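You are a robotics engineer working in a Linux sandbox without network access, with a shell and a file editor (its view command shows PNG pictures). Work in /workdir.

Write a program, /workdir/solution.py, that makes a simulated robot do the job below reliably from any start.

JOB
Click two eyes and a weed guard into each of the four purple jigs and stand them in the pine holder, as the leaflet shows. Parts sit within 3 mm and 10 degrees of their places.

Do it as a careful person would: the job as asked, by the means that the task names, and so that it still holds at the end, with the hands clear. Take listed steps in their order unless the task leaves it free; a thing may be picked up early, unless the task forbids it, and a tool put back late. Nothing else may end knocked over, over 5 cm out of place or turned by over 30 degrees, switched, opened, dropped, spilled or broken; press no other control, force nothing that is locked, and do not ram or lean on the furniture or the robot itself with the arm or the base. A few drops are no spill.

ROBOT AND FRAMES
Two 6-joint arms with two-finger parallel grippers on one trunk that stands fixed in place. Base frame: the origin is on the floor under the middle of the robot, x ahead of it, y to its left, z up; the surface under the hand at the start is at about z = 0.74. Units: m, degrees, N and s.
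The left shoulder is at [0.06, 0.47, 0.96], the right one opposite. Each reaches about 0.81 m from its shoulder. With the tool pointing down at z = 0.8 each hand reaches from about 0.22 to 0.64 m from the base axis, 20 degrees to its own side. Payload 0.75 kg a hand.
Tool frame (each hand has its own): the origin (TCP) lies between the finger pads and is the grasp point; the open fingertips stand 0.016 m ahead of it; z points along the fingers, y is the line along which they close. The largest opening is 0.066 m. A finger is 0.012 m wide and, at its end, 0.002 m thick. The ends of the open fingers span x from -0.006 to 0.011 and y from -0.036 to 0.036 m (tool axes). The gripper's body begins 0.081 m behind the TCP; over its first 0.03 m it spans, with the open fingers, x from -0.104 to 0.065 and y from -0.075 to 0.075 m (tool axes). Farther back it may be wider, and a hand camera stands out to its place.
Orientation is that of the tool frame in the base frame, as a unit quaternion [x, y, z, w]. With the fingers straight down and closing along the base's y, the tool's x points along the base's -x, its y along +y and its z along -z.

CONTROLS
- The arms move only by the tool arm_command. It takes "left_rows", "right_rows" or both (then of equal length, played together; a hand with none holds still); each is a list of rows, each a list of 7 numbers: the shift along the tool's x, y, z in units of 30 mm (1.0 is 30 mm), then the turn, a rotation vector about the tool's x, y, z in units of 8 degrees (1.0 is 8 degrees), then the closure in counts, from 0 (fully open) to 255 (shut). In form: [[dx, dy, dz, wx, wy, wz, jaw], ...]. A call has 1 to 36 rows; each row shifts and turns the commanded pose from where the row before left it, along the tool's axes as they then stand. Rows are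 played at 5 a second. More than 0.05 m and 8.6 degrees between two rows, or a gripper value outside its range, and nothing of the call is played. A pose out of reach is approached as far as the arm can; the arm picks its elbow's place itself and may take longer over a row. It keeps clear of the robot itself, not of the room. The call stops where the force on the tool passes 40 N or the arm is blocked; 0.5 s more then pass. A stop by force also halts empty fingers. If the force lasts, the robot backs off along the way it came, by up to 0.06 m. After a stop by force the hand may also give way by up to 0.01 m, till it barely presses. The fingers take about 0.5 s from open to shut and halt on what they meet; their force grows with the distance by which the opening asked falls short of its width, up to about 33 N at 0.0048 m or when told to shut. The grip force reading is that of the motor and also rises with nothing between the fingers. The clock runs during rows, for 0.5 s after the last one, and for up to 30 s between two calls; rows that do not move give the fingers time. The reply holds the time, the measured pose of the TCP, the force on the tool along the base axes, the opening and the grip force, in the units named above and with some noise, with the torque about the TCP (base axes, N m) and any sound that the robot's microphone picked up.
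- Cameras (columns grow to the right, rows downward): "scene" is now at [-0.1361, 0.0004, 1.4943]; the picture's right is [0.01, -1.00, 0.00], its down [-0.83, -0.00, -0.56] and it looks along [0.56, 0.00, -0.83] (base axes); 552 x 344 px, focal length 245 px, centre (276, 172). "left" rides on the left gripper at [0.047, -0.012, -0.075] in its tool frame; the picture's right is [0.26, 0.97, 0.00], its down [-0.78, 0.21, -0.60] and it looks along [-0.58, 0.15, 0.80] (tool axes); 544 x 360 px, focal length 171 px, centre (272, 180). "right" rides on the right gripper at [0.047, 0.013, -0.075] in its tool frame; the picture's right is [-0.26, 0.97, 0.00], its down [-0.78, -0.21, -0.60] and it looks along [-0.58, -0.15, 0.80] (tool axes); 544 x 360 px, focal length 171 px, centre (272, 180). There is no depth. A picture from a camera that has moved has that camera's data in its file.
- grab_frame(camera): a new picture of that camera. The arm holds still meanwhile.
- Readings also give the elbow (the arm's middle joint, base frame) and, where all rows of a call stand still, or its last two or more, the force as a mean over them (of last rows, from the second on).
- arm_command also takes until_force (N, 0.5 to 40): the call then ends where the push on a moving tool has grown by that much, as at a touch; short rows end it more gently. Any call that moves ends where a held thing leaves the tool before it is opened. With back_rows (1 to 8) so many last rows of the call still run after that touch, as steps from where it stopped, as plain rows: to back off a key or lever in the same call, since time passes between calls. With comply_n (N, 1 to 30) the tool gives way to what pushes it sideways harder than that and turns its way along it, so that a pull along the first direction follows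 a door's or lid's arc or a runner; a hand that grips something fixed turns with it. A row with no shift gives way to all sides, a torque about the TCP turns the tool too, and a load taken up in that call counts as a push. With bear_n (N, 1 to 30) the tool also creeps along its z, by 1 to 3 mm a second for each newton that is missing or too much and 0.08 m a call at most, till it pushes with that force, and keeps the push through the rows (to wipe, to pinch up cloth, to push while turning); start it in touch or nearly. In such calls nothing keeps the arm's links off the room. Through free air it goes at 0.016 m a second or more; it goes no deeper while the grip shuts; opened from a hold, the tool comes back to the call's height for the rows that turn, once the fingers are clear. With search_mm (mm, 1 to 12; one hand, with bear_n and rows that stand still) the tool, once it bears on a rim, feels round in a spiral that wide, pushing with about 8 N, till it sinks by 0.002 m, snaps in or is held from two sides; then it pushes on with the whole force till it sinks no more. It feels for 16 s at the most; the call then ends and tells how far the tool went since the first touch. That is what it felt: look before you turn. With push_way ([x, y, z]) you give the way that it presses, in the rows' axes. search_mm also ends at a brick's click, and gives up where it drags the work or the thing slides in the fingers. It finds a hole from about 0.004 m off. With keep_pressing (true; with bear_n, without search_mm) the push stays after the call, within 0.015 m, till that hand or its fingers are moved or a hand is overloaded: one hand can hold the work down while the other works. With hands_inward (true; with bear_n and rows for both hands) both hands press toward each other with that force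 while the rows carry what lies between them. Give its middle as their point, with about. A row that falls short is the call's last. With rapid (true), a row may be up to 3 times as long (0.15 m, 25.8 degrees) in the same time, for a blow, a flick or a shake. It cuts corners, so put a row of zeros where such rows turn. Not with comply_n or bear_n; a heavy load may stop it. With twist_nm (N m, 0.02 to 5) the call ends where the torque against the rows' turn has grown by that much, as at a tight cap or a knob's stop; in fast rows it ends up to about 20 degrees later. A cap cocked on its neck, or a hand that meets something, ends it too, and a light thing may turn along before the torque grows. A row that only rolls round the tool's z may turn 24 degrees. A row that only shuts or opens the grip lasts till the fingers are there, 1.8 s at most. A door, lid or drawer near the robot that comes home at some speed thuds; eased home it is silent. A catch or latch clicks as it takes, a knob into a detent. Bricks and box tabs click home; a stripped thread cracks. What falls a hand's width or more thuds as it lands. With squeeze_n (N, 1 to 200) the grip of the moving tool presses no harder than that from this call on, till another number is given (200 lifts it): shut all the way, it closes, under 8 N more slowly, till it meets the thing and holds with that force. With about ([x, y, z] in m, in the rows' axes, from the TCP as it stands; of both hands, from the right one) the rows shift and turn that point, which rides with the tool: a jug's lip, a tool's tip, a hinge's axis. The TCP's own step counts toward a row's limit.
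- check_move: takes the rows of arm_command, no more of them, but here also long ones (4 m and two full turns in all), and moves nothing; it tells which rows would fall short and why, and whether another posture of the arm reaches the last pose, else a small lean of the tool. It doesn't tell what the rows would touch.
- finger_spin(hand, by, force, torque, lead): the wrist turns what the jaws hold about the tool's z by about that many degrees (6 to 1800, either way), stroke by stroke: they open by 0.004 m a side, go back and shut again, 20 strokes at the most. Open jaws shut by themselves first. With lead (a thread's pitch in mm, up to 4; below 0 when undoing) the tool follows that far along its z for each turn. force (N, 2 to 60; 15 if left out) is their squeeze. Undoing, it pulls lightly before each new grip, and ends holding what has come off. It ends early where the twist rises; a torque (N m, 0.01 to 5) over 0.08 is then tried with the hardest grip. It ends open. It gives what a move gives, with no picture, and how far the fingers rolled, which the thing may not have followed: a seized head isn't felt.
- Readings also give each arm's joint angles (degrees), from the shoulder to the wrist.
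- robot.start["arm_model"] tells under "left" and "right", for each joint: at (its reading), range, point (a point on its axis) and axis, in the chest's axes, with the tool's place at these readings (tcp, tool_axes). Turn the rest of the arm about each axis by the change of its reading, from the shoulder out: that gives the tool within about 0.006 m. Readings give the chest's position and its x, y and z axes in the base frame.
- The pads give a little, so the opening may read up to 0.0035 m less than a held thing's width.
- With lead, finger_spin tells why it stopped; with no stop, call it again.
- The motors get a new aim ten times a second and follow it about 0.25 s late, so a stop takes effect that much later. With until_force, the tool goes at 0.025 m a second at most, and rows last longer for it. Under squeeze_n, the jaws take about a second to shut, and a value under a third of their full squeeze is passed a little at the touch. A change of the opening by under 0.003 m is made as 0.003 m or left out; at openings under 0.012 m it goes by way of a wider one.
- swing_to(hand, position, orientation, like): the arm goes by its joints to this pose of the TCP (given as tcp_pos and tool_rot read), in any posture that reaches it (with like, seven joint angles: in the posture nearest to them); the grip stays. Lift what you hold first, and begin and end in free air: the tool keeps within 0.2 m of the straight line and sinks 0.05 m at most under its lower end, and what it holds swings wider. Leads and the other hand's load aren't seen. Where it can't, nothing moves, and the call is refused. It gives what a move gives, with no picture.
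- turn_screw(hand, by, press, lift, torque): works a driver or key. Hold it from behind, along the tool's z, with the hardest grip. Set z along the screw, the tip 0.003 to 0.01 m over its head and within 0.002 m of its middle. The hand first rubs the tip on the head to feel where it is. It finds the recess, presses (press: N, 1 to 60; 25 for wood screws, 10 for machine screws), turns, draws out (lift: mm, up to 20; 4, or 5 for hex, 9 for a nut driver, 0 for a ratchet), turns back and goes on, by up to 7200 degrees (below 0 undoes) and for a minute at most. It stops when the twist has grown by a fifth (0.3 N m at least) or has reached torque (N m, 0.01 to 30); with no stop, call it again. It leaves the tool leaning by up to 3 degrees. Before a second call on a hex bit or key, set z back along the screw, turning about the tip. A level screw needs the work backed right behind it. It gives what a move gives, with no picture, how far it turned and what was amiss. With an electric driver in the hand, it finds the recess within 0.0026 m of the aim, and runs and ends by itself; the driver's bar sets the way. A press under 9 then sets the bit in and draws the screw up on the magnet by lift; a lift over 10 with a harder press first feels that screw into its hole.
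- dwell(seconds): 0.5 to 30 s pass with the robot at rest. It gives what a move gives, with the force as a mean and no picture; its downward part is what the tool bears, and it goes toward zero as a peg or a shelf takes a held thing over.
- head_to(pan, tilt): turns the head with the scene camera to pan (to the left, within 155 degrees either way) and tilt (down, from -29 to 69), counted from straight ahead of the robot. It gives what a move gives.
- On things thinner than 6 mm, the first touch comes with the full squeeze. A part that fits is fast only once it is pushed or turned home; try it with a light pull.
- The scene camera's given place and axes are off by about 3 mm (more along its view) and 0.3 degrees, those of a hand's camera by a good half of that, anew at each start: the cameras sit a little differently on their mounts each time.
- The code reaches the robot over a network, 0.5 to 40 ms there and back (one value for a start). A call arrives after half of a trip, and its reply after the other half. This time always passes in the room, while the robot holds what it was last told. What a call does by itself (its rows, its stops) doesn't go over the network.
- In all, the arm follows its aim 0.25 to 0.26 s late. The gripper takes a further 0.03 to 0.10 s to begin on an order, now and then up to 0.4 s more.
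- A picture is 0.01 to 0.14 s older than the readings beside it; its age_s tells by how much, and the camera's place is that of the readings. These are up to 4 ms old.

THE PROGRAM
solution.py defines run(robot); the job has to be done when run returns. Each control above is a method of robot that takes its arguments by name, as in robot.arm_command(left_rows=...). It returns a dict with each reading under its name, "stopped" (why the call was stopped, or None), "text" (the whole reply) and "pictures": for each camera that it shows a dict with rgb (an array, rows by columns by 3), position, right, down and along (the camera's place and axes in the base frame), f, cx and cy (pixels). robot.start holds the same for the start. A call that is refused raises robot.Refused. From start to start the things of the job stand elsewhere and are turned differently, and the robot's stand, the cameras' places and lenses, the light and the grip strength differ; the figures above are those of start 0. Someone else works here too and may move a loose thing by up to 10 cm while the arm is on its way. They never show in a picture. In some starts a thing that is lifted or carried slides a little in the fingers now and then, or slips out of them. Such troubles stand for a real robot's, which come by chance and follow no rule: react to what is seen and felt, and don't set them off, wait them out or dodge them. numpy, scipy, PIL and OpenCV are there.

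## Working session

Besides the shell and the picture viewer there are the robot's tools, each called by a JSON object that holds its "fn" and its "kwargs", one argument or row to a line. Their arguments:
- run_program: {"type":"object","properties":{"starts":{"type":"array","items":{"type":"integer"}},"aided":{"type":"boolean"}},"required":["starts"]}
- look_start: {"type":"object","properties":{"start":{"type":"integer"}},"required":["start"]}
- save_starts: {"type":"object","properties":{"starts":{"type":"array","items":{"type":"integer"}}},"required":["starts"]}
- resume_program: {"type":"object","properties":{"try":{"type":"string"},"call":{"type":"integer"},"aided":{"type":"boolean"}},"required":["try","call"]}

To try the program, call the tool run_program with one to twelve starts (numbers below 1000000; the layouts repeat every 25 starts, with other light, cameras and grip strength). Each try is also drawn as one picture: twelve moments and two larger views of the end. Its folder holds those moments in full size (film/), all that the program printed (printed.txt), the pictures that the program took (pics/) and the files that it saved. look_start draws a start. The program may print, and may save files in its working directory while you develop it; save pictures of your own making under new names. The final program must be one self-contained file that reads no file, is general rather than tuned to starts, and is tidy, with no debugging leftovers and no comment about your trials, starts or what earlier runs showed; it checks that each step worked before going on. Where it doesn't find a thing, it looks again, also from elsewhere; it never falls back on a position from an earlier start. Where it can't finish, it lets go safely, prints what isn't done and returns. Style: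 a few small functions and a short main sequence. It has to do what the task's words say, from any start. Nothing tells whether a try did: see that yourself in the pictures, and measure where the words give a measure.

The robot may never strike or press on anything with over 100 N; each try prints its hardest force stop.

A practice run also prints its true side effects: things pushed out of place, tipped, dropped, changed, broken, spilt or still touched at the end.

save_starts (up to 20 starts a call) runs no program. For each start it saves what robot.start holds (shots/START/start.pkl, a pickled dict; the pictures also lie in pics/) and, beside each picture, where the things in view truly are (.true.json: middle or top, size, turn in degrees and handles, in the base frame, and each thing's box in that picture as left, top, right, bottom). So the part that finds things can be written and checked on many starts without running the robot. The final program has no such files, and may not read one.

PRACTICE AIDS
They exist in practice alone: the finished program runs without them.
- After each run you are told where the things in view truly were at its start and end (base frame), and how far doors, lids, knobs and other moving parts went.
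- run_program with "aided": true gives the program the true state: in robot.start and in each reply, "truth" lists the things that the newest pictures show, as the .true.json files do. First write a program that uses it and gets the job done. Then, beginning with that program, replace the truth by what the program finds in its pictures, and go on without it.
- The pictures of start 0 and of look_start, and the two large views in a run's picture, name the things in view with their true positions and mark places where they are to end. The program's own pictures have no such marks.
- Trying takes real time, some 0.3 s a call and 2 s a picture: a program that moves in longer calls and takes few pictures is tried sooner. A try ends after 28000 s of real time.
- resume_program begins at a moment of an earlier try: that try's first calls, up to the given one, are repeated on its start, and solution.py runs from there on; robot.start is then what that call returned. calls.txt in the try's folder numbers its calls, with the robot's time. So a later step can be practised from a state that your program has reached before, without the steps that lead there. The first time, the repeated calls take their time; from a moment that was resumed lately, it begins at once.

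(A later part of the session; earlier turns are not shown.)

```bash
cd /workdir && cat src/z_main.py && cat src/g_skills.py
```

```text
# ---------------------------------------------------------------- the job

MOST_STEPS, MOST_TROUBLES, MOST_ATTEMPTS, MOST_SEARCHES = 200, 40, 5, 15


def pass_toward(rig, arm, grip):
    """Pass the jig to the other hand, as the next step to this arm having it in this grip."""
    giver = rig.jig_hand
    jig = giver.load
    between = sorted((neck_grip(roll) for roll in (35, -35, 0)), key=lambda neck: -clearance(neck, jig.grip))
    if "guard" in jig.fitted:
        between.append(guard_grip(SEATS["guard"], -np.copysign(155, inv(jig.pose)[1, 3]), 20))
    between += [head_grip(eye) for eye in EYES]
    for count in (1, 3) if giver is arm else (0, 2):
        for way in permutations(between, count):
            chain = [jig.grip, *way, grip]
            if min(map(clearance, chain, chain[1:])) > 0.0025:
                return take_over(rig, rig.other(giver), chain[1])
    lay_down(rig, giver)


def retrieve(rig):
    """Take the next step toward a part that is astray being ready for use again."""
    rig.survey()
    name, place = rig.strays[0].name, rig.likeliest_place(rig.strays[0])
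    arm = handier(rig, place, rig.right)
    if max(rig.attempts, len(rig.searched)) >= MOST_SEARCHES:
        print("A dropped", name, "cannot be picked up")
        rig.strays, rig.searched, rig.attempts = rig.strays[1:], [], 0
    elif arm is rig.jig_hand:
        free = min(set(EYES) - arm.load.fitted, default=EYES[0])
        pass_toward(rig, rig.other(arm), neck_grip(0) if arm is rig.left else head_grip(free))
    else:
        put_away(rig, arm)
        fetch_stray(rig, arm, name, place)
        if not (name == "guard" and arm is rig.right and 0 < slant(arm.load.pose)[0] < 78):
            put_away(rig, arm)


def assemble(rig, jig):
    """Take the next step toward the eyes and then the guard being in the jig."""
    missing = [place for place in SEATS if place not in jig.fitted]
    place = jig.grip.name if jig.grip.name in missing else missing[0]
    name, sides = ("guard", EYES) if place == "guard" else ("eye", [place])
    part = rig.right.load
    if rig.jig_hand is not rig.left or jig.grip.name not in sides or rig.left.needs_new_grip:
        pass_toward(rig, rig.left, head_grip(sides[-1]))
    elif part is None and not rig.stock[name]:
        raise Stuck(f"no {name} is left")
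    elif part is None:
        fetch_part(rig, rig.right, name)
    elif part.name != name or rig.right.needs_new_grip:
        put_away(rig, rig.right)
    else:
        fit(rig, rig.right, place)


def shelve(rig, hand):
    """Take the next step toward the finished jig standing in the holder."""
    grip, arm, berth = rig.plan = rig.plan or plan_standing(rig)
    if hand is arm and hand.load.grip is grip and not hand.needs_new_grip:
        stand(rig, arm, berth)
    else:
        pass_toward(rig, arm, grip)


def advance(rig):
    """Take the next step of the job; True when it is done."""
    hand = rig.jig_hand
    hopeless = [arm for arm in rig.arms if arm.load and arm.load.attempts >= MOST_ATTEMPTS]
    if hopeless:
        lay_down(rig, hopeless[0])
    elif rig.dropped:
        fetch_jig(rig)
    elif rig.strays:
        retrieve(rig)
    elif hand and len(hand.load.fitted) < len(SEATS):
        assemble(rig, hand.load)
    elif hand:
        shelve(rig, hand)
    elif rig.unchecked:
        check_berth(rig, min(rig.unchecked))
    else:
        fetch_jig(rig)
    return len(rig.standing) == len(BERTHS) and not rig.unchecked


def clear_hands(rig):
    """Lay down what is still held and take the hands away."""
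    for arm in rig.arms:
        if arm.load:
            lay_down(rig, arm)
        rig.park(arm)
    return True


def recover(rig):
    """Get the hands free after a step that failed, and look at the table anew."""
    rig.plan, rig.upset = None, False
    for arm in rig.arms:
        if arm.has_lost_load:
            note("LOST", arm.name, arm.load.name)
            rig.lose(arm.load.name, arm.load.fitted, arm.tool[:3, 3])
            rig.unchecked, arm.load = set(rig.standing), None
    for arm in rig.arms:
        if arm.engaged:
            arm.engaged = False
            arm.observe(0.02)
            try:
                arm.move(way_out(rig, arm), pace=8)
            except OutOfReach:
                arm.follow(through([arm.q, arm.in_the_open]))
    rig.survey()


def way_out(rig, arm):
    """The tool pose that takes a hand away from its work: a jig goes up, a part back along its stem."""
    if arm is rig.jig_hand:
        return shift(z=HOVER) @ arm.tool
    if arm.load:
        return arm.tool @ arm.load.pose @ shift(z=HOVER) @ inv(arm.load.pose)
    return arm.tool @ shift(z=-50)


def persist(rig, next_step, most_troubles):
    """Take steps until one tells that all is done, recovering from those that fail."""
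    for _ in range(MOST_STEPS):
        try:
            if rig.upset:
                recover(rig)
            if next_step(rig):
                return True
        except (Trouble, rig.robot.Refused) as trouble:
            print("A step failed:", trouble)
            rig.upset, most_troubles = True, most_troubles - 1
            if most_troubles == 0 or isinstance(trouble, Stuck):
                break
    return False


def run(robot):
    rig = Rig(robot)
    done = persist(rig, advance, MOST_TROUBLES)
    persist(rig, clear_hands, 4)
    if done:
        print("All four jigs stand in the holder with their eyes and guards.")
    else:
        print("Not done:", len(BERTHS) - len(rig.standing), "jigs are not finished and in the holder;",
              len(rig.unchecked), "of those in it are not checked.")
# ---------------------------------------------------------------- grips and sight

Grip = namedtuple("Grip", "name pose opening width")
STAND_OFF, HOVER = 70, 45
RIM, SHAFT = 1.5, 19


def grasp(point, way, camera_side, depth):
    """The tool pose that points along way and has point between its pads, depth past the TCP."""
    return pose(np.multiply(point, MM)) @ facing(way, camera_side) @ shift(-PAD_X, 0, -depth)


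def head_grip(free, lean=0, swing=0):
    """By the top and bottom of the head, from the side that leaves this eye's cheek free."""
    T = spin(X, lean) @ spin(Z, swing) @ grasp([0, 0, 0], SEATS[free][:3, 2], -X, 7.5 + abs(lean) / 10)
    return Grip(free, T, 38 - abs(lean) / 4, 22.3 + abs(lean) / 20)


def guard_grip(frame, around, lean, depth=11):
    """Across a guard, leaning from its axis toward the camera's side."""
    return Grip("guard", frame @ spin(Z, around) @ shift(z=SHAFT) @ spin(Y, lean) @ grasp([0, 0, 0], -Z, X, depth), 18, 4.5)


def rim_grip(around, lean=0, depth=FINGERTIP - 1.3):
    """By an eye's rim, leaning from the side of its dome toward the camera's side."""
    return Grip("rim", spin(Z, around) @ shift(z=RIM) @ spin(Y, lean) @ grasp([0, 0, 0], -Z, X, depth), 20, 11.5)


def neck_grip(roll, lean=14, depth=9, opening=22):
    """Across the neck, from below if not rolled about it, leaning toward the hook."""
    T = shift(27, 0, -2.9) @ spin(X, roll) @ spin(Y, -lean) @ grasp([0, 0, 0], Z, -X, depth)
    return Grip("neck", T, opening, 7)


def cheek_grip(fitted, lean, side):
    """By both cheeks or their eyes, from above and leaning toward the nose."""
    left, right = (14.7 if eye in fitted else 9.4 for eye in EYES)
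    T = spin(Y, -lean) @ grasp([0, (left - right) / 2, 0], -Z, side * X, 11)
    return Grip("cheeks", T, left + right + 12, left + right - 0.5)


def clear_of(grip, obstacles):
    """How far the open hand stays from balls in the jig's frame on its way to a grip."""
    tools = np.array([grip.pose @ shift(z=-back) for back in (0, 15, 30, 50)])
    return distance(balls(tools, hand_balls(grip.opening)), obstacles)


def clearance(a, b):
    """How far the two hands stay apart when they hold a jig in these grips."""
    return min(clear_of(one, balls(other.pose, hand_balls(other.width))) for one, other in ((a, b), (b, a)))


GUARD_GRIPS = [grip for around in range(0, 360, 10) for lean in range(-45, 121, 5)
                  for grip in [guard_grip(SEATS["guard"], around, lean)]
                  if clear_of(grip, balls(pose(), JIG_BALLS[2:])) > 0.001]


class Load:
    """A thing in a hand: its pose in the tool's frame, and how often work with it was begun in vain."""

    def __init__(self, name, grip, in_hand, width, fitted):
        self.name, self.grip, self.pose, self.width, self.fitted = name, grip, in_hand, width, fitted
        self.attempts = 0

    @property
    def shape(self):
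        return shape_of(self.name, self.fitted)

    @property
    def balls(self):
        if self.name == "jig":
            return DONE_BALLS if "guard" in self.fitted else JIG_BALLS
        return GUARD_BALLS if self.name == "guard" else EYE_BALLS

    def inspect(self, view):
        """Follow the thing in the fingers; it may have slid."""
        doubt = {"jig": (2, 4), "eye": ([1.5, 0.3, 0.1], 2), "guard": ([1.5, 0.3, 0.8], 1)}[self.name]
        seen = view.track(self.shape, self.pose, *doubt)
        if seen.score < (0.45 if self.name == "eye" else 0.62):
            wider = view.regain(self.shape, self.pose, GRIP_POINT)
            note("regain", seen.score, wider.score, np.round(off(self.pose, wider.pose), 1)) if wider.score > seen.score + 0.1 else 0
            seen = unless_better(seen, [wider])
        if seen.score > max(0.4, view.score(self.shape, self.pose) + 0.04):
            self.pose = seen.pose


class Target:
    """A thing that one hand watches and moves toward; its pose is as that arm reckons."""

    def __init__(self, arm, shape, guesses):
        self.arm, self.shape, arm.engaged = arm, shape, True
        self.find(guesses)

    def look(self):
        view, load = self.arm.look(), self.arm.load
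        if load:
            load.inspect(view)
            view.screens += [view.silhouette(part) for part in placed(load.pose, load.shape, "screen")]
        self.view, self.seen_from = view, self.arm.tool
        return view

    def find(self, guesses, least_score=0.45):
        seen = self.look().search(self.shape, [inv(self.arm.tool) @ guess for guess in guesses])
        if seen.score < least_score:
            raise Trouble("a thing is not where it was expected")
        self.anchor(seen)

    def accept(self, seen):
        self.pose = self.arm.tool @ seen.pose

    def anchor(self, seen):
        self.accept(seen)
        self.axes, self.best_score = self.pose[:3, :3], seen.score

    def update(self):
        """Look again. Close views tell little of the thing's turn, so the clearest is trusted for that."""
        mm, degrees = off(self.seen_from, self.arm.tool)
        last, prior = inv(self.arm.tool) @ [self.pose, pose(self.pose[:3, 3], self.axes)]
        seen = self.look().track(self.shape, last, 0.8 + 0.08 * mm + 0.1 * degrees, 1, prior=prior)
        self.accept(seen)
        if seen.score > self.best_score:
            self.anchor(seen)
        elif seen.score < 0.85 * self.best_score:
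            wider = self.view.track(self.shape, seen.pose, 20, 6, WIDE)
            if wider.score > max(0.45, seen.score + 0.1):
                self.anchor(wider)
            elif seen.score < 0.4:
                self.find([self.pose], 0.7)

    @property
    def in_hand(self):
        return self.arm.load.pose if self.arm.load else pose()

    def error(self, goal):
        """Where the hand, or its load if it has one, is from a pose in the thing's frame."""
        return gap(pose(), inv(self.pose @ goal) @ self.arm.tool @ self.in_hand)

    def align(self, goal, within):
        """Bring the hand, or its load, to a pose in the thing's frame; z matters least."""
        arm, stalls = self.arm, 0
        for k in range(6):
            wanted, before = self.pose @ goal @ inv(self.in_hand), arm.tool
            if norm(self.error(goal)[3:]) < rad(1 + k / 2):
                wanted = pose((self.pose @ goal)[:3, 3], (before @ self.in_hand)[:3, :3]) @ inv(self.in_hand)
            arm.settle(wanted, max(within, 0.8), 2)
            stalls += off(arm.tool, wanted)[0] > max(1.5, 0.75 * off(before, wanted)[0])
            self.update()
            error = self.error(goal)
            mm = norm(error[:3] * [1, 1, 0.5]) / MM
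            note("align", (error[:3] / MM).round(1), np.degrees(error[3:]).round(1), stalls)
            if stalls == 3 or mm < within and norm(error[3:]) < rad(1.5 + within + k / 2):
                break
        if mm > 1.5 + 2 * within:
            raise Trouble("the hand does not get to its mark")

    def arrive(self, goal):
        self.align(goal, 0.8)


class Stray(Target):
    """A loose eye or guard. Its size tells little of how far away it is; what it lies on tells more."""

    def __init__(self, arm, name, guesses):
        self.name, self.points = name, np.vstack([part.cloud for part in LOOSE[name]])
        super().__init__(arm, LOOSE[name], guesses)

    def surroundings(self, view):
        """Balls of the holder's and the board's faces, the faces' heights, and balls of what stands on them."""
        rig, tool, faces, heights, things = self.arm.rig, self.arm.tool, [], [], []
        stock = [balls(SPOTS[name][k], table) for name, table in (("eye", EYE_BALLS), ("guard", GUARD_BALLS))
                 for k in rig.stock[name]]
        jigs = [balls(BERTHS[k], DONE_BALLS) for k in rig.standing]
        for rough, shape, paved, fittings in ((rig.holder, HOLDER, HOLDER_FACES, [PIN_BALLS * MM, *jigs]),
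                                              (rig.board, board_shape(rig.stock), BOARD_FACES, stock)):
            seen = view.sweep(shape, inv(tool) @ nearby(rough, self.arm), 10)
            T, doubt = (seen.pose, 0) if seen.score > 0.45 else (inv(tool) @ rough, 15)
            faces.append(balls(T, paved))
            heights.append(rough[2, 3] + paved[:, 2:].sum(1) * MM)
            things += [balls(T, table / MM + [0, 0, 0, doubt]) for table in fittings]
        return np.vstack(faces), np.concatenate(heights), np.vstack(things)

    def find(self, guesses, least_score=0.66):
        """Try the guesses' attitudes on the specks near their place that are not known things."""
        view, tool, found = self.look(), self.arm.tool, []
        faces, heights, things = self.surroundings(view)
        camera = (tool @ view.mount)[:3, 3]
        for ray, plainness in specks(view, self.name):
            ground, sight = heights[view.crosses(ray, faces, 0.5)].max(initial=TABLE), tool[:3, :3] @ ray
            place = camera + sight * (ground + 0.004 - camera[2]) / sight[2]
            miss = norm((place - guesses[0][:3, 3])[:2])
            if miss < 0.06 and not view.crosses(ray, things, 3).any():
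                centred = pose(place, np.array(guesses)[:, :3, :3]) @ pose(-self.points.mean(0))
                seen = view.sweep(self.shape, inv(tool) @ centred, 4)
                note("speck", seen.score, float(plainness), (place / MM).round())
                if seen.score + min(2 * plainness, 0.2) > least_score:
                    found.append((seen.score + 2 * plainness - 3 * miss, ground, seen))
< truncated lines 346-579 >
...go_look(rig, arm, place, 85)
    target = Stray(arm, name, pose(place) @ resting)
    rig.strays[0], rig.searched = Loose(name, target.pose[:3, 3], 0.02), []
    rig.attempts += 1
    grip = go_over_grips(rig, arm, target.pose, list(stray_grips(target)))
    note("grip", np.degrees(np.arccos([target.pose[2, 2], -(target.pose @ grip.pose)[2, 2]])).round(), slant(inv(grip.pose)).round(), round(clear_of(grip, target.obstacles) / MM))
    target.find([target.pose])
    close_on(target, grip, name)
    rig.strays, rig.attempts = rig.strays[1:], 0
    lift(arm)
    view, part = arm.look(), arm.load
    same, reverse = (view.regain(target.shape, part.pose @ T, GRIP_POINT) for T in (pose(), END_FOR_END[name]))
    if reverse.score > same.score + 0.1:
        part.pose = reverse.pose
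    part.grip = grip._replace(pose=inv(part.pose))
    note("slant", slant(part.pose).round(), same.score, reverse.score)


# ---------------------------------------------------------------- putting a stem into a hole

TRIES = np.array([[0, 0], [1.3, 0], [-1.3, 0], [0, 1.2], [0, -1.2], [0, 0], [2.6, 0], [-2.6, 0], [0, 0],
                  [-1.5, -1.2], [1.5, 1.2], [1.5, -1.2], [-1.5, 1.2], [0, 2.4], [0, -2.4], [0, 0]])
SIGHT_BIAS = (-0.3, 0)
SURELY_IN = {"eye": 0.6, "guard": 1.6, "board": 2.2}


class Stroke:
    """A straight move of a held part along its stem, from a known height over its seat."""

    def __init__(self, arm, height, seat):
        self.arm, self.height, self.seat = arm, height, seat
        self.start = arm.tool @ arm.load.pose
        self.way = -self.start[:3, 2]
        self.first = self.apart()

    def apart(self):
        return (self.seat() - self.arm.measured @ self.arm.load.pose)[:3, 3] @ self.way / MM

    def press(self, beyond, twist=(0, 0, 0)):
        """Aim so far beyond the seat; returns how far from it the part still is."""
        aim = step(self.start, np.r_[self.way * (self.height + beyond) * MM, twist])
        self.arm.move(aim @ inv(self.arm.load.pose), pace=2, pressing=True)
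        left = self.height + self.apart() - self.first
        note("push", self.height + beyond, left, norm(self.arm.rig.readings[self.arm.name + "_ft_force"]), self.arm.rig.heard)
        return left

    def undo(self):
        self.arm.move(self.start @ shift(z=2) @ inv(self.arm.load.pose), pace=4)


def feel_for_hole(target, goal, seat, surely_in, size=1.0):
    """Touch down lightly around goal, a pose of the held part; yields the strokes on which it sinks in."""
    arm = target.arm
    toward_camera = facing(Z, (inv(arm.load.pose) @ arm.mount)[:3, 3])
    for x, y in TRIES * size + SIGHT_BIAS:
        target.align(goal @ toward_camera @ shift(x, y, STEM + 3) @ inv(toward_camera), 0.7 * size)
        stroke, arm.rig.heard = Stroke(arm, target.error(goal)[2] / MM, seat), ""
        stroke.press(-1)
        left = stroke.press(5)
        if left < surely_in or arm.rig.has_clicked:
            yield stroke
        else:
            stroke.undo()
            surely_in = max(surely_in, min(left, STEM + 1) - 3.5)
        for hand in arm.rig.arms:
            hand.observe(0.01)


def put_back(rig, arm):
    """Set the held eye or guard into a free hole of the board."""
    part = arm.load
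    part.attempts += 1
    if (np.abs(slant(part.pose)) > [35 if part.name == "eye" else 49, 10]).any():
        raise OutOfReach(f"the {part.name} is held too much aslant")
    key = max(set(range(len(SPOTS[part.name]))) - rig.stock[part.name])
    spot = SPOTS[part.name][key]
    turns = spin(Z, np.arange(0, 360, 15))
    tools = rig.board @ spot @ turns @ inv(part.pose)
    along_rail = np.abs(tools[:, :3, 1] @ rig.board[:3, 1])
    goal = turns[go_over(rig, arm, tools, 3 * (1 + tools[:, 2, 2] + along_rail))]
    target = watch_spot(rig, arm, spot)
    target.align(shift(z=25) @ goal, 3)
    for _ in feel_for_hole(target, goal, pose, SURELY_IN["board"], 0.7):
        arm.relax()
        rig.stock[part.name].add(key)
        return let_go(arm, part.width + 8)
    raise Trouble(f"the {part.name} does not go back into the board")


def lay_down(rig, arm):
    """Lay the load on a bare patch of the table, where and how it is easiest to pick up again."""
    load, count = arm.load, 200000
    home = (arm if load.name == "jig" else rig.right).shoulder
    patches = GRID[(rig.bare > 0.03) & (np.abs(GRID[..., 0] - rig.holder[0, 3] - 0.01) < 0.14)]
    patches = patches[norm(patches - arm.shoulder[:2], axis=1) < 0.71]
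    if len(patches) == 0:
        raise Trouble("there is no bare patch on the table")
    hands = spin(Z, rig.dice.uniform(0, 360, count)) @ spin(Y, rig.dice.uniform(115, 245, count))
    poses = pose(np.insert(rig.dice.choice(patches, count), 2, TABLE, 1), (hands @ load.pose)[:, :3, :3])
    hand, held = balls(poses @ inv(load.pose), GRIPPER), balls(poses, load.balls)
    resting = (TABLE + held[..., 3] - held[..., 2]).max(1)
    fall = np.maximum((rig.floor(hand) + 0.006 + hand[..., 3] - hand[..., 2]).max(1) - resting, 0)
    poses[:, 2, 3] += resting + fall
    homeward = (home - poses[:, :3, 3]) * [1, 1, 0]
    costs = (600 * fall + 100 * (resting + held[..., 2].mean(1) - TABLE) - 30 * np.minimum(rig.bare_around(held).min(1), 0.08)
             + 150 * np.maximum(norm(homeward, axis=1) - 0.5, 0))
    if load.name != "jig":
        costs -= 2 * (poses[:, :3, 2] * unit(homeward)).sum(1)
    if load.name == "eye":
        costs += np.abs(np.degrees(np.arccos(poses[:, 2, 2])) - 57) / 3
    best = go_over(rig, arm, poses @ inv(load.pose), costs)
    note("lay", (poses[best, :3, 3] / MM).round(), poses[best, :3, 2].round(2) * 100, fall[best] / MM)
    arm.engaged = True
    arm.move(shift(z=12) @ poses[best] @ inv(load.pose), pace=8)
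    arm.touch_down(poses[best] @ inv(load.pose), 8)
    rig.lose(load.name, load.fitted, poses[best, :3, 3], 0.03)
    let_go(arm, load.grip.opening)


def put_away(rig, arm):
    """Free a hand of its eye or guard, if it has one."""
    if arm.load:
        try:
            put_back(rig, arm)
        except OutOfReach:
            lay_down(rig, arm)


# ---------------------------------------------------------------- work with both hands

def meet(rig, worker, goal):
    """Present the held jig so that the other hand can come to goal, a tool pose on the jig."""
    holder, count = rig.other(worker), 30000
    jig = holder.load
    jig.attempts += 1
    places = rig.middle + rig.dice.uniform([-0.07, -0.12, 0], [0.05, 0.12, 0.14], (count, 3))
    poses = pose(places, any_turns(rig, count))
    tools = {holder: poses @ inv(jig.pose), worker: poses @ goal}
    near = {arm: arm.joints(T) for arm, T in tools.items()}
    far = {arm: arm.joints(T @ shift(z=-STAND_OFF)) for arm, T in tools.items()}
    looks_up = (tools[worker] @ worker.mount)[:, 2, 2]
    costs = (sum(strain(near[arm]) + strain(far[arm]) + 0.1 * norm(near[arm] - arm.q, axis=1) for arm in tools)
             + 3 * np.maximum(looks_up + 0.5, 0) + norm((places - rig.middle) * [9, 3, 6], axis=1)
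             + 6 * np.maximum(rad(65) - near[worker][:, 2], 0))

    def free(i):
        return all(rig.room(arm.body(np.array([near[arm][i], far[arm][i]]), arm.load)) > 0.03 for arm in tools)

    best = cheapest(costs, free)
    rig.travel(holder, near[holder][best])
    jig.inspect(holder.look())
    rig.travel(worker, far[worker][best], together=True)
    shape = jig.shape + placed(inv(jig.pose), fingers(holder.opening), "screen")
    return Target(worker, shape, nearby(holder.tool @ jig.pose, worker))


def take_over(rig, taker, grip):
    """The other hand passes the jig to this one."""
    giver = rig.other(taker)
    put_away(rig, taker)
    taker.grip(grip.opening)
    close_on(meet(rig, taker, grip.pose), grip, "jig", giver.load.fitted)
    let_go(giver, giver.load.grip.opening)
    taker.observe(0.01)
    taker.engaged = False
    taker.load.inspect(taker.look())


def press_home(rig, stroke):
    """Push harder until the part clicks. The hand with the jig gives way and turns, so the part turns along."""
    arm, holder = stroke.arm, rig.other(stroke.arm)
    relative, twist = inv(holder.measured) @ arm.measured, np.zeros(3)
    for beyond in range(9, 72, 4):
        if rig.has_clicked or holder.has_slid or norm(arm.force) > 35:
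            break
        stroke.press(beyond, twist)
        twist += 0.8 * gap(arm.measured, holder.measured @ relative)[3:]
    if not rig.has_clicked:
        stroke.undo()
    return rig.has_clicked


def evidence(view, jig_pose, fitted, place):
    """How much better a view of a jig agrees with a part being in its place than with none."""
    return view.score(jig_shape({*fitted, place}), jig_pose) - view.score(jig_shape({*fitted} - {place}), jig_pose)


def leave_fitted(rig, arm, target, place, goal):
    """Let go of a part that has clicked in at goal, and see that it stays."""
    holder, part = rig.other(arm), arm.load
    for hand in (arm, holder):
        hand.relax()
    target.pose = arm.tool @ part.pose @ inv(goal)
    let_go(arm, part.width + 6, 45)
    holder.observe(0.01)
    view, jig = arm.look(), holder.load
    seen = view.track(jig_shape({*jig.fitted, place}), inv(arm.tool) @ target.pose, 5, 5, (10, 8, 6, 4, 3, 2, 2))
    note("fitted", seen.score, evidence(view, seen.pose, jig.fitted, place), rig.heard)
    if not rig.has_clicked or evidence(view, seen.pose, jig.fitted, place) < -0.02:
        rig.lose(part.name, None, holder.tool[:3, 3])
        raise Trouble(f"the {place} has come out again")
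    jig.fitted.add(place)
    jig.attempts = 0


def fit(rig, arm, place):
    """Click the part in this hand into the jig in the other hand."""
    holder, seat = rig.other(arm), SEATS[place]
    if place == "guard":
        seat = seat @ spin(Z, -155 * np.sign(inv(holder.load.pose)[1, 3]))
    goal = seat @ inv(facing(Z, (inv(arm.load.pose) @ arm.mount)[:3, 3]))
    target = meet(rig, arm, goal @ inv(arm.load.pose))
    for height in (40, 20):
        if holder.has_slid or arm.has_slid:
            raise Trouble("a thing has slid in the fingers")
        target.align(goal @ shift(z=height), height / 10)
    strokes = feel_for_hole(target, goal, lambda: holder.measured @ holder.load.pose @ seat, SURELY_IN[arm.load.name])
    for stroke in islice(strokes, 2):
        if press_home(rig, stroke):
            return leave_fitted(rig, arm, target, place, goal)
        holder.load.inspect(holder.look())
        if holder.has_slid or arm.has_slid:
            break
    raise Trouble(f"the {place} does not click in")


# ---------------------------------------------------------------- standing a jig in the holder

def plan_berth(rig, arm, berth, earlier):
    """The cost of the handiest grip with which this arm fills a berth after earlier ones, and that grip."""
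    grips, place = np.array([grip.pose for grip in GUARD_GRIPS]), rig.holder @ BERTHS[berth]
    tools, outward = place @ grips, unit((place[:3, 3] - arm.shoulder) * [1, 1, 0])
    postures = arm.joints(np.stack([tools, shift(z=HOVER) @ tools, tools @ shift(z=-STAND_OFF)], 1))
    at_worst = arm.joints(step(place, np.r_[0.008 * outward, rad(4) * np.cross(Z, outward)]) @ grips)
    head_hidden = np.clip(grips[:, :3, 0] @ SEATS["guard"][:3, 2] + 0.3, 0, 0.4)
    low_view = np.clip(0.5 + (tools @ arm.mount)[:, 2, 2], 0, 1)
    costs = (strain(postures).mean(1) + 10 * np.maximum(at_worst[:, 1] - rad(63), 0) + head_hidden
             + 0.3 * (1 + tools[:, 2, 2]) + 0.7 * low_view + rig.dice.uniform(0, 0.1, len(tools)))
    neighbours = [balls(rig.holder @ BERTHS[k], DONE_BALLS) for k in earlier]
    best = cheapest(costs, lambda i: rig.room(arm.body(postures[i], None), *neighbours) > 0.008)
    return costs[best], GUARD_GRIPS[best]


def plan_standing(rig):
    """The grip, the arm and the berth for the next jig, such that the later ones get in as well."""
    free = set(range(len(BERTHS))) - set(rig.standing)

    @cache
    def fill(berth, earlier):
        options = [(100, None, None)]
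        for arm in rig.arms:
            with suppress(Trouble):
                options.append((*plan_berth(rig, arm, berth, earlier), arm))
        return min(options, key=lambda option: option[0])

    order = min(permutations(free), key=lambda order: sum(
        fill(berth, frozenset(order[:k]))[0] ** 2 * (1 + 0.1 * k) for k, berth in enumerate(order)))
    _, grip, arm = fill(order[0], frozenset())
    if grip is None:
        raise Trouble("no free pocket is within reach")
    return grip, arm, order[0]


def watch_berth(rig, arm, berth, jig):
    shape = HOLDER + [part for k in rig.standing for part in placed(BERTHS[k], jig, "screen")]
    return Target(arm, placed(inv(BERTHS[berth]), shape), nearby(rig.holder @ BERTHS[berth], arm))


def check_berth(rig, berth):
    """Fix head and shank of a jig from two sides. One that does not sit right counts as loose again."""
    arm, shape, place = rig.standing[berth], jig_shape(SEATS), rig.holder @ BERTHS[berth]
    marks = np.array([[0, 0, 0], [54, 0, -3]]) * MM
    across, pull, sight, scores = 0.02 * np.eye(3), 0, None, []
    for _ in range(2):
        go_look(rig, arm, apply(place, marks).mean(0), unlike=sight)
        target = watch_berth(rig, arm, berth, shape)
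        wanted = inv(arm.tool) @ target.pose
        seen = target.view.track(shape, wanted, 3, 6)
        if seen.score < 0.65:
            seen = target.view.regain(shape, wanted, wanted[:3, 3])
        found = apply(inv(wanted) @ seen.pose, marks)
        rays = unit(found - (inv(wanted) @ arm.mount)[:3, 3])
        blind = np.eye(3) - rays[:, :, None] * rays[:, None]
        across, pull = across + blind, pull + blind @ (found - marks)[..., None]
        sight = place[:3, :3] @ unit(rays.sum(0))
        scores.append(seen.score)
        note("view", seen.score, target.best_score, [round(100 * evidence(target.view, seen.pose, SEATS, p)) for p in SEATS])
    note("stands", (solve(across, pull)[..., 0] / MM).round(1).ravel())
    errors = np.maximum(solve(across, pull)[..., 0], [-np.inf, -np.inf, 0]) * [[1, 1, 1], [0, 1, 1]]
    rig.unchecked.remove(berth)
    arm.engaged = False
    if min(scores) < 0.45 or norm(errors, axis=1).max() > 3.5 * MM:
        del rig.standing[berth]
        rig.dropped = Dropped(set(SEATS), place[:3, 3], [])
        raise Trouble("the jig does not stand right")


def stand(rig, arm, berth):
    """Set the held jig into a berth."""
    jig, place = arm.load, rig.holder @ BERTHS[berth]
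    jig.attempts += 1
    rig.travel(arm, arm.joints(shift(z=HOVER) @ place @ inv(jig.pose)))
    target = watch_berth(rig, arm, berth, jig.shape)
    target.align(shift(z=24), 3)
    target.align(shift(z=9), 0.7)
    arm.move(target.pose @ shift(z=-1.5) @ inv(jig.pose), pace=2)
    target.update()
    note("down", (target.error(pose())[:3] / MM).round(1))
    rig.plan, rig.standing[berth] = None, arm
    rig.unchecked.add(berth)
    let_go(arm, jig.grip.opening, HOVER + 5)
```

```bash
cd /workdir && sed -n 195,435p src/g_skills.py
```

```text
                if seen.score + min(2 * plainness, 0.2) > least_score:
                    found.append((seen.score + 2 * plainness - 3 * miss, ground, seen))
        if not found:
            raise Trouble(f"the loose {self.name} is not in sight")
        _, self.ground, seen = max(found, key=lambda f: f[0])
        self.anchor(seen)
        obstacles = np.vstack([faces[heights > self.ground + 0.003], things])
        obstacles = balls(inv(self.pose) @ tool, obstacles / MM)
        self.obstacles = obstacles[norm(obstacles[:, :3], axis=1) < 0.12]

    def accept(self, seen):
        """Slide the thing along the lines of sight until it rests on its ground."""
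        T, camera = self.arm.tool @ [seen.pose, self.arm.mount]
        sight = (T - camera)[:3, 3]
        if self.name == "guard":
            level = np.cross(np.cross(sight, T[:3, 2]), Z)
            T = pose(T[:3, 3]) @ facing(level * np.sign(level @ T[:3, 2]), T[:3, 0])
        self.pose = pose(sight * (self.ground - apply(T, self.points)[:, 2].min()) / sight[2]) @ T

    def arrive(self, goal):
        """Set the fingertips down on the ground beside the thing; that tells how high the ground is."""
        for doubt in (8, 4):
            self.align(inv(self.pose) @ shift(z=doubt) @ self.pose @ goal, 1.2)
            self.arm.touch_down(self.pose @ goal, doubt)
            note("ground", (self.arm.tool - self.pose @ goal)[2, 3] / MM)
            self.ground += (self.arm.tool - self.pose @ goal)[2, 3]
            self.update()
            note("there", (self.error(goal)[:3] / MM).round(1))
            if norm(self.error(goal)[:3]) < 2 * MM:
                break


def nearby(T, arm):
    """Guesses around a pose: nearer to the hand's camera and farther, and turned as it sees them."""
    way = unit(T[:3, 3] - (arm.tool @ arm.mount)[:3, 3])
    return [step(T, np.r_[way * mm * MM, way * rad(degrees)]) for mm in (0, -14, 14) for degrees in (0, -7, 7)]


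def any_turns(rig, count):
    return Rotation.from_quat(rig.dice.normal(size=(count, 4))).as_matrix()


def cheapest(costs, check):
    """The index of the lowest finite cost that passes the check."""
    for index in np.argsort(costs)[:500]:
        if np.isfinite(costs[index]) and check(index):
            return index
    raise OutOfReach("no posture reaches there")


# ---------------------------------------------------------------- picking up

def go_over(rig, arm, tools, costs, closing_in=True):
    """Travel to a stand-off for the handiest of several tool poses; returns its index."""
    far = arm.joints(tools @ shift(z=-STAND_OFF))
    near = arm.joints(tools) if closing_in else far

    def free(i):
        return min(rig.room(arm.body(far[i], arm.load)), rig.room(balls(tools[i], GRIPPER))) > 0.005

    best = cheapest(costs + strain(near) + strain(far), free)
    rig.travel(arm, far[best])
    return best


def go_look(rig, arm, place, away=100, unlike=None):
    """Bring the hand's camera over a place, if asked from another side than a line of sight."""
    tools = pose(place, any_turns(rig, 20000)) @ shift(-18, 0, STAND_OFF - away)
    sights = unit(place - (tools @ shift(z=-STAND_OFF) @ arm.mount)[:, :3, 3])
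    costs = 3 * (1 + sights[:, 2])
    if unlike is not None:
        costs += 6 * np.maximum(rad(45) - np.arccos(sights @ unlike), 0)
    go_over(rig, arm, tools, costs, closing_in=False)


def go_over_grips(rig, arm, thing, options):
    """The same for pairs of a grip on a thing and a cost; opens the fingers and returns the grip."""
    if not options:
        raise Trouble("there is no room for the fingers")
    grips, costs = zip(*options)
    tools = thing @ np.array([grip.pose for grip in grips])
    grip = grips[go_over(rig, arm, tools, costs + 2 * (1 + tools[:, 2, 2]) + np.abs(tools[:, 2, 1]))]
    arm.grip(grip.opening)
    return grip


def close_on(target, grip, name, fitted=None):
    """Close in on a thing along the fingers and grip it."""
    arm = target.arm
    for back in (40, 14):
        target.align(grip.pose @ shift(z=-back), back / 7)
    target.arrive(grip.pose)
    in_hand = inv(arm.tool) @ target.pose
    arm.grip(0)
    arm.observe(0.005)
    note("width", arm.opening)
    if abs(arm.opening - grip.width) > 2:
        let_go(arm, grip.opening)
        raise Missed(f"the grip on the {name} failed")
    centred = shift(y=-(in_hand @ grip.pose @ pose(GRIP_POINT))[1, 3] / MM) @ in_hand
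    arm.load = Load(name, grip, centred, arm.opening, fitted)


def let_go(arm, opening, back=STAND_OFF):
    arm.load, arm.engaged = None, True
    arm.grip(opening)
    arm.observe(0.01)
    arm.move(arm.tool @ shift(z=-20), pace=8)
    arm.move(arm.tool @ shift(z=20 - back))
    arm.engaged = False


def lift(arm):
    arm.move(shift(z=12) @ arm.tool, pace=4)
    arm.move(shift(z=50) @ arm.tool)
    arm.engaged = False
    arm.load.inspect(arm.look())


def overreach(thing, shape, grip):
    """How many millimetres the open fingertips lie below a thing's lowest point."""
    ground = apply(thing, np.vstack([part.cloud for part in shape]))[:, 2].min()
    tips = np.vstack([(FINGER[1:3] + [0, grip.opening / 2, 0]) * [1, side, 1] for side in (1, -1)])
    return (ground - apply(thing @ grip.pose, tips * MM)[:, 2].min()) / MM


def raised(thing, grip, mm):
    return grip._replace(pose=inv(thing) @ shift(z=mm) @ thing @ grip.pose)


def any_heading(attitudes):
    return [spin(Z, yaw) @ T for T in attitudes for yaw in range(0, 360, 15)]


def handier(rig, place, favourite):
    """The arm for a place on the table: the favourite if it is not too far, or after failures the other."""
    near, far = (norm((place - arm.shoulder)[:2]) for arm in (favourite, rig.other(favourite)))
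    swap = rig.attempts % 3 == 2 and max(near, far) < 0.73
    return favourite if (near < max(0.69, far)) != swap else rig.other(favourite)


def jig_grips(fitted, by_head):
    """Grips on a loose jig with their costs; those from which the work goes on best are cheapest."""
    options = [(head_grip(eye, lean, swing), abs(lean) / 15 + abs(swing) / 30 + 5 * (not by_head))
               for eye in EYES for lean in range(-15, 16, 5) for swing in range(-30, 31, 10)]
    options += [(cheek_grip(fitted, lean, side), 5 * (not by_head)) for lean in range(-20, 41, 10) for side in (1, -1)]
    options += [(neck_grip(roll, lean, 12, 17), 5 * by_head) for roll in range(0, 360, 10) for lean in range(-10, 41, 10)]
    if "guard" not in fitted:
        return options
    return [(grip, 0) for grip in GUARD_GRIPS] + [
        (grip, cost + 2) for grip, cost in options if clear_of(grip, balls(SEATS["guard"], GUARD_BALLS)) > 0]


def fetch_jig(rig):
    """Lift the jig that was left lying, or else the nearest new one."""
    rig.survey()
    fitted, near, others = rig.dropped or Dropped(set(), np.array([0, 0.3, 0.76]), [])
    places = [place for place in rig.lying if all(norm(place - other) > 0.012 for other in others)]
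    if not places:
        rig.dropped = None
        raise Trouble("a jig is not to be seen")
    place = min(places, key=lambda place: norm(place - near))
    arm = handier(rig, place, rig.left)
    put_away(rig, arm)
    rig.attempts += 1
    resting = any_heading(spin(X, [0, 45, -45, 90, -90, 135, -135] if rig.dropped else [90, -90]))
    go_look(rig, arm, place)
    target = Target(arm, jig_shape(fitted), pose(place) @ resting)
    options = [(raised(target.pose, grip, mm), cost + mm / 2) for grip, cost in jig_grips(fitted, arm is rig.left)
               for mm in [max(overreach(target.pose, target.shape, grip), 0)] if mm < 3]
    grip = go_over_grips(rig, arm, target.pose, options)
    target.find(nearby(target.pose, arm))
    close_on(target, grip, "jig", fitted)
    rig.dropped, rig.attempts = None, 0
    lift(arm)


def watch_spot(rig, arm, spot):
    return Target(arm, placed(inv(spot), board_shape(rig.stock)), nearby(rig.board @ spot, arm))


def fetch_part(rig, arm, name):
    """Lift the next eye or guard out of the parts board."""
    key = min(rig.stock[name])
    spot = SPOTS[name][key]
    if name == "guard":
        options = [(guard_grip(pose(), 180 + yaw, lean), abs(yaw) / 200 + lean / 60)
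                   for yaw in range(-45, 46, 15) for lean in (20, 30, 45)]
    else:
        options = [(rim_grip(yaw, lean), (yaw == 0) + abs(lean) / 7) for yaw in (0, 180) for lean in (0, -10, 10)]
    grip = go_over_grips(rig, arm, rig.board @ spot, options)
    try:
        close_on(watch_spot(rig, arm, spot), grip, name)
    except Missed:
        if (name, key) in rig.missed:
            rig.stock[name].remove(key)
            rig.lose(name, None, (rig.board @ spot)[:3, 3])
        rig.missed ^= {(name, key)}
        raise
    rig.stock[name].remove(key)
    lift(arm)


def slant(in_hand):
    """In degrees: how far a held part's stem leans as in a grip's lean, and how far toward a finger."""
    x, y, z = in_hand[:3, 2]
    return np.degrees([np.arctan2(-x, -z), np.arcsin(abs(y))])


def stray_grips(target):
    """Grips on a loose part with the fingertips on the ground; the more like the usual one the cheaper."""
    arm, thing = target.arm, target.pose
    usual, most_askew = (rim_grip(0), 90) if target.name == "eye" else (guard_grip(pose(), 0, 45), 25)
    point = (thing @ shift(z=RIM if target.name == "eye" else SHAFT))[:3, 3]
    farther = pose(0.01 * unit(point - arm.shoulder)) @ shift(z=-8)
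    for heading, tilt in product(range(0, 360, 5), range(-48, 49, 4)):
        tool = pose(point) @ spin(Z, heading) @ spin(Y, tilt) @ grasp([0, 0, 0], -Z, X, 10)
        lean, askew = slant(inv(tool) @ thing) - slant(inv(usual.pose))
        flatness = 0.65 + unit(point - (tool @ arm.mount)[:3, 3])[2]
        if askew < most_askew and flatness < 0.3 and np.isfinite(strain(arm.joints(farther @ tool))):
            play = min(askew / 20, 1.25)
            grip = Grip(usual.name, inv(thing) @ tool, usual.opening + 4 * play, usual.width - play)
            grip = raised(thing, grip, overreach(thing, target.shape, grip))
            room = clear_of(grip, target.obstacles) / MM
            if room > -4:
                excess = np.maximum([askew - 4, 3 - room, 40 * flatness], 0)
                luck = arm.rig.dice.uniform(0, 0.5 * arm.rig.attempts)
                yield grip, abs(lean) / 8 + 4 * np.sqrt(excess[0]) + excess[1:].sum() + luck


def fetch_stray(rig, arm, name, place):
    """Look around a place for a loose eye or guard, and lift it."""
    resting = any_heading([spin(Y, 90)]) if name == "guard" else [spin(Y, 180), *any_heading(spin(Y, [15, 49, 90]))]
    rig.searched.append(place)
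    arm.grip(50)
    go_look(rig, arm, place, 85)
    target = Stray(arm, name, pose(place) @ resting)
    rig.strays[0], rig.searched = Loose(name, target.pose[:3, 3], 0.02), []
    rig.attempts += 1
    grip = go_over_grips(rig, arm, target.pose, list(stray_grips(target)))
    note("grip", np.degrees(np.arccos([target.pose[2, 2], -(target.pose @ grip.pose)[2, 2]])).round(), slant(inv(grip.pose)).round(), round(clear_of(grip, target.obstacles) / MM))
```

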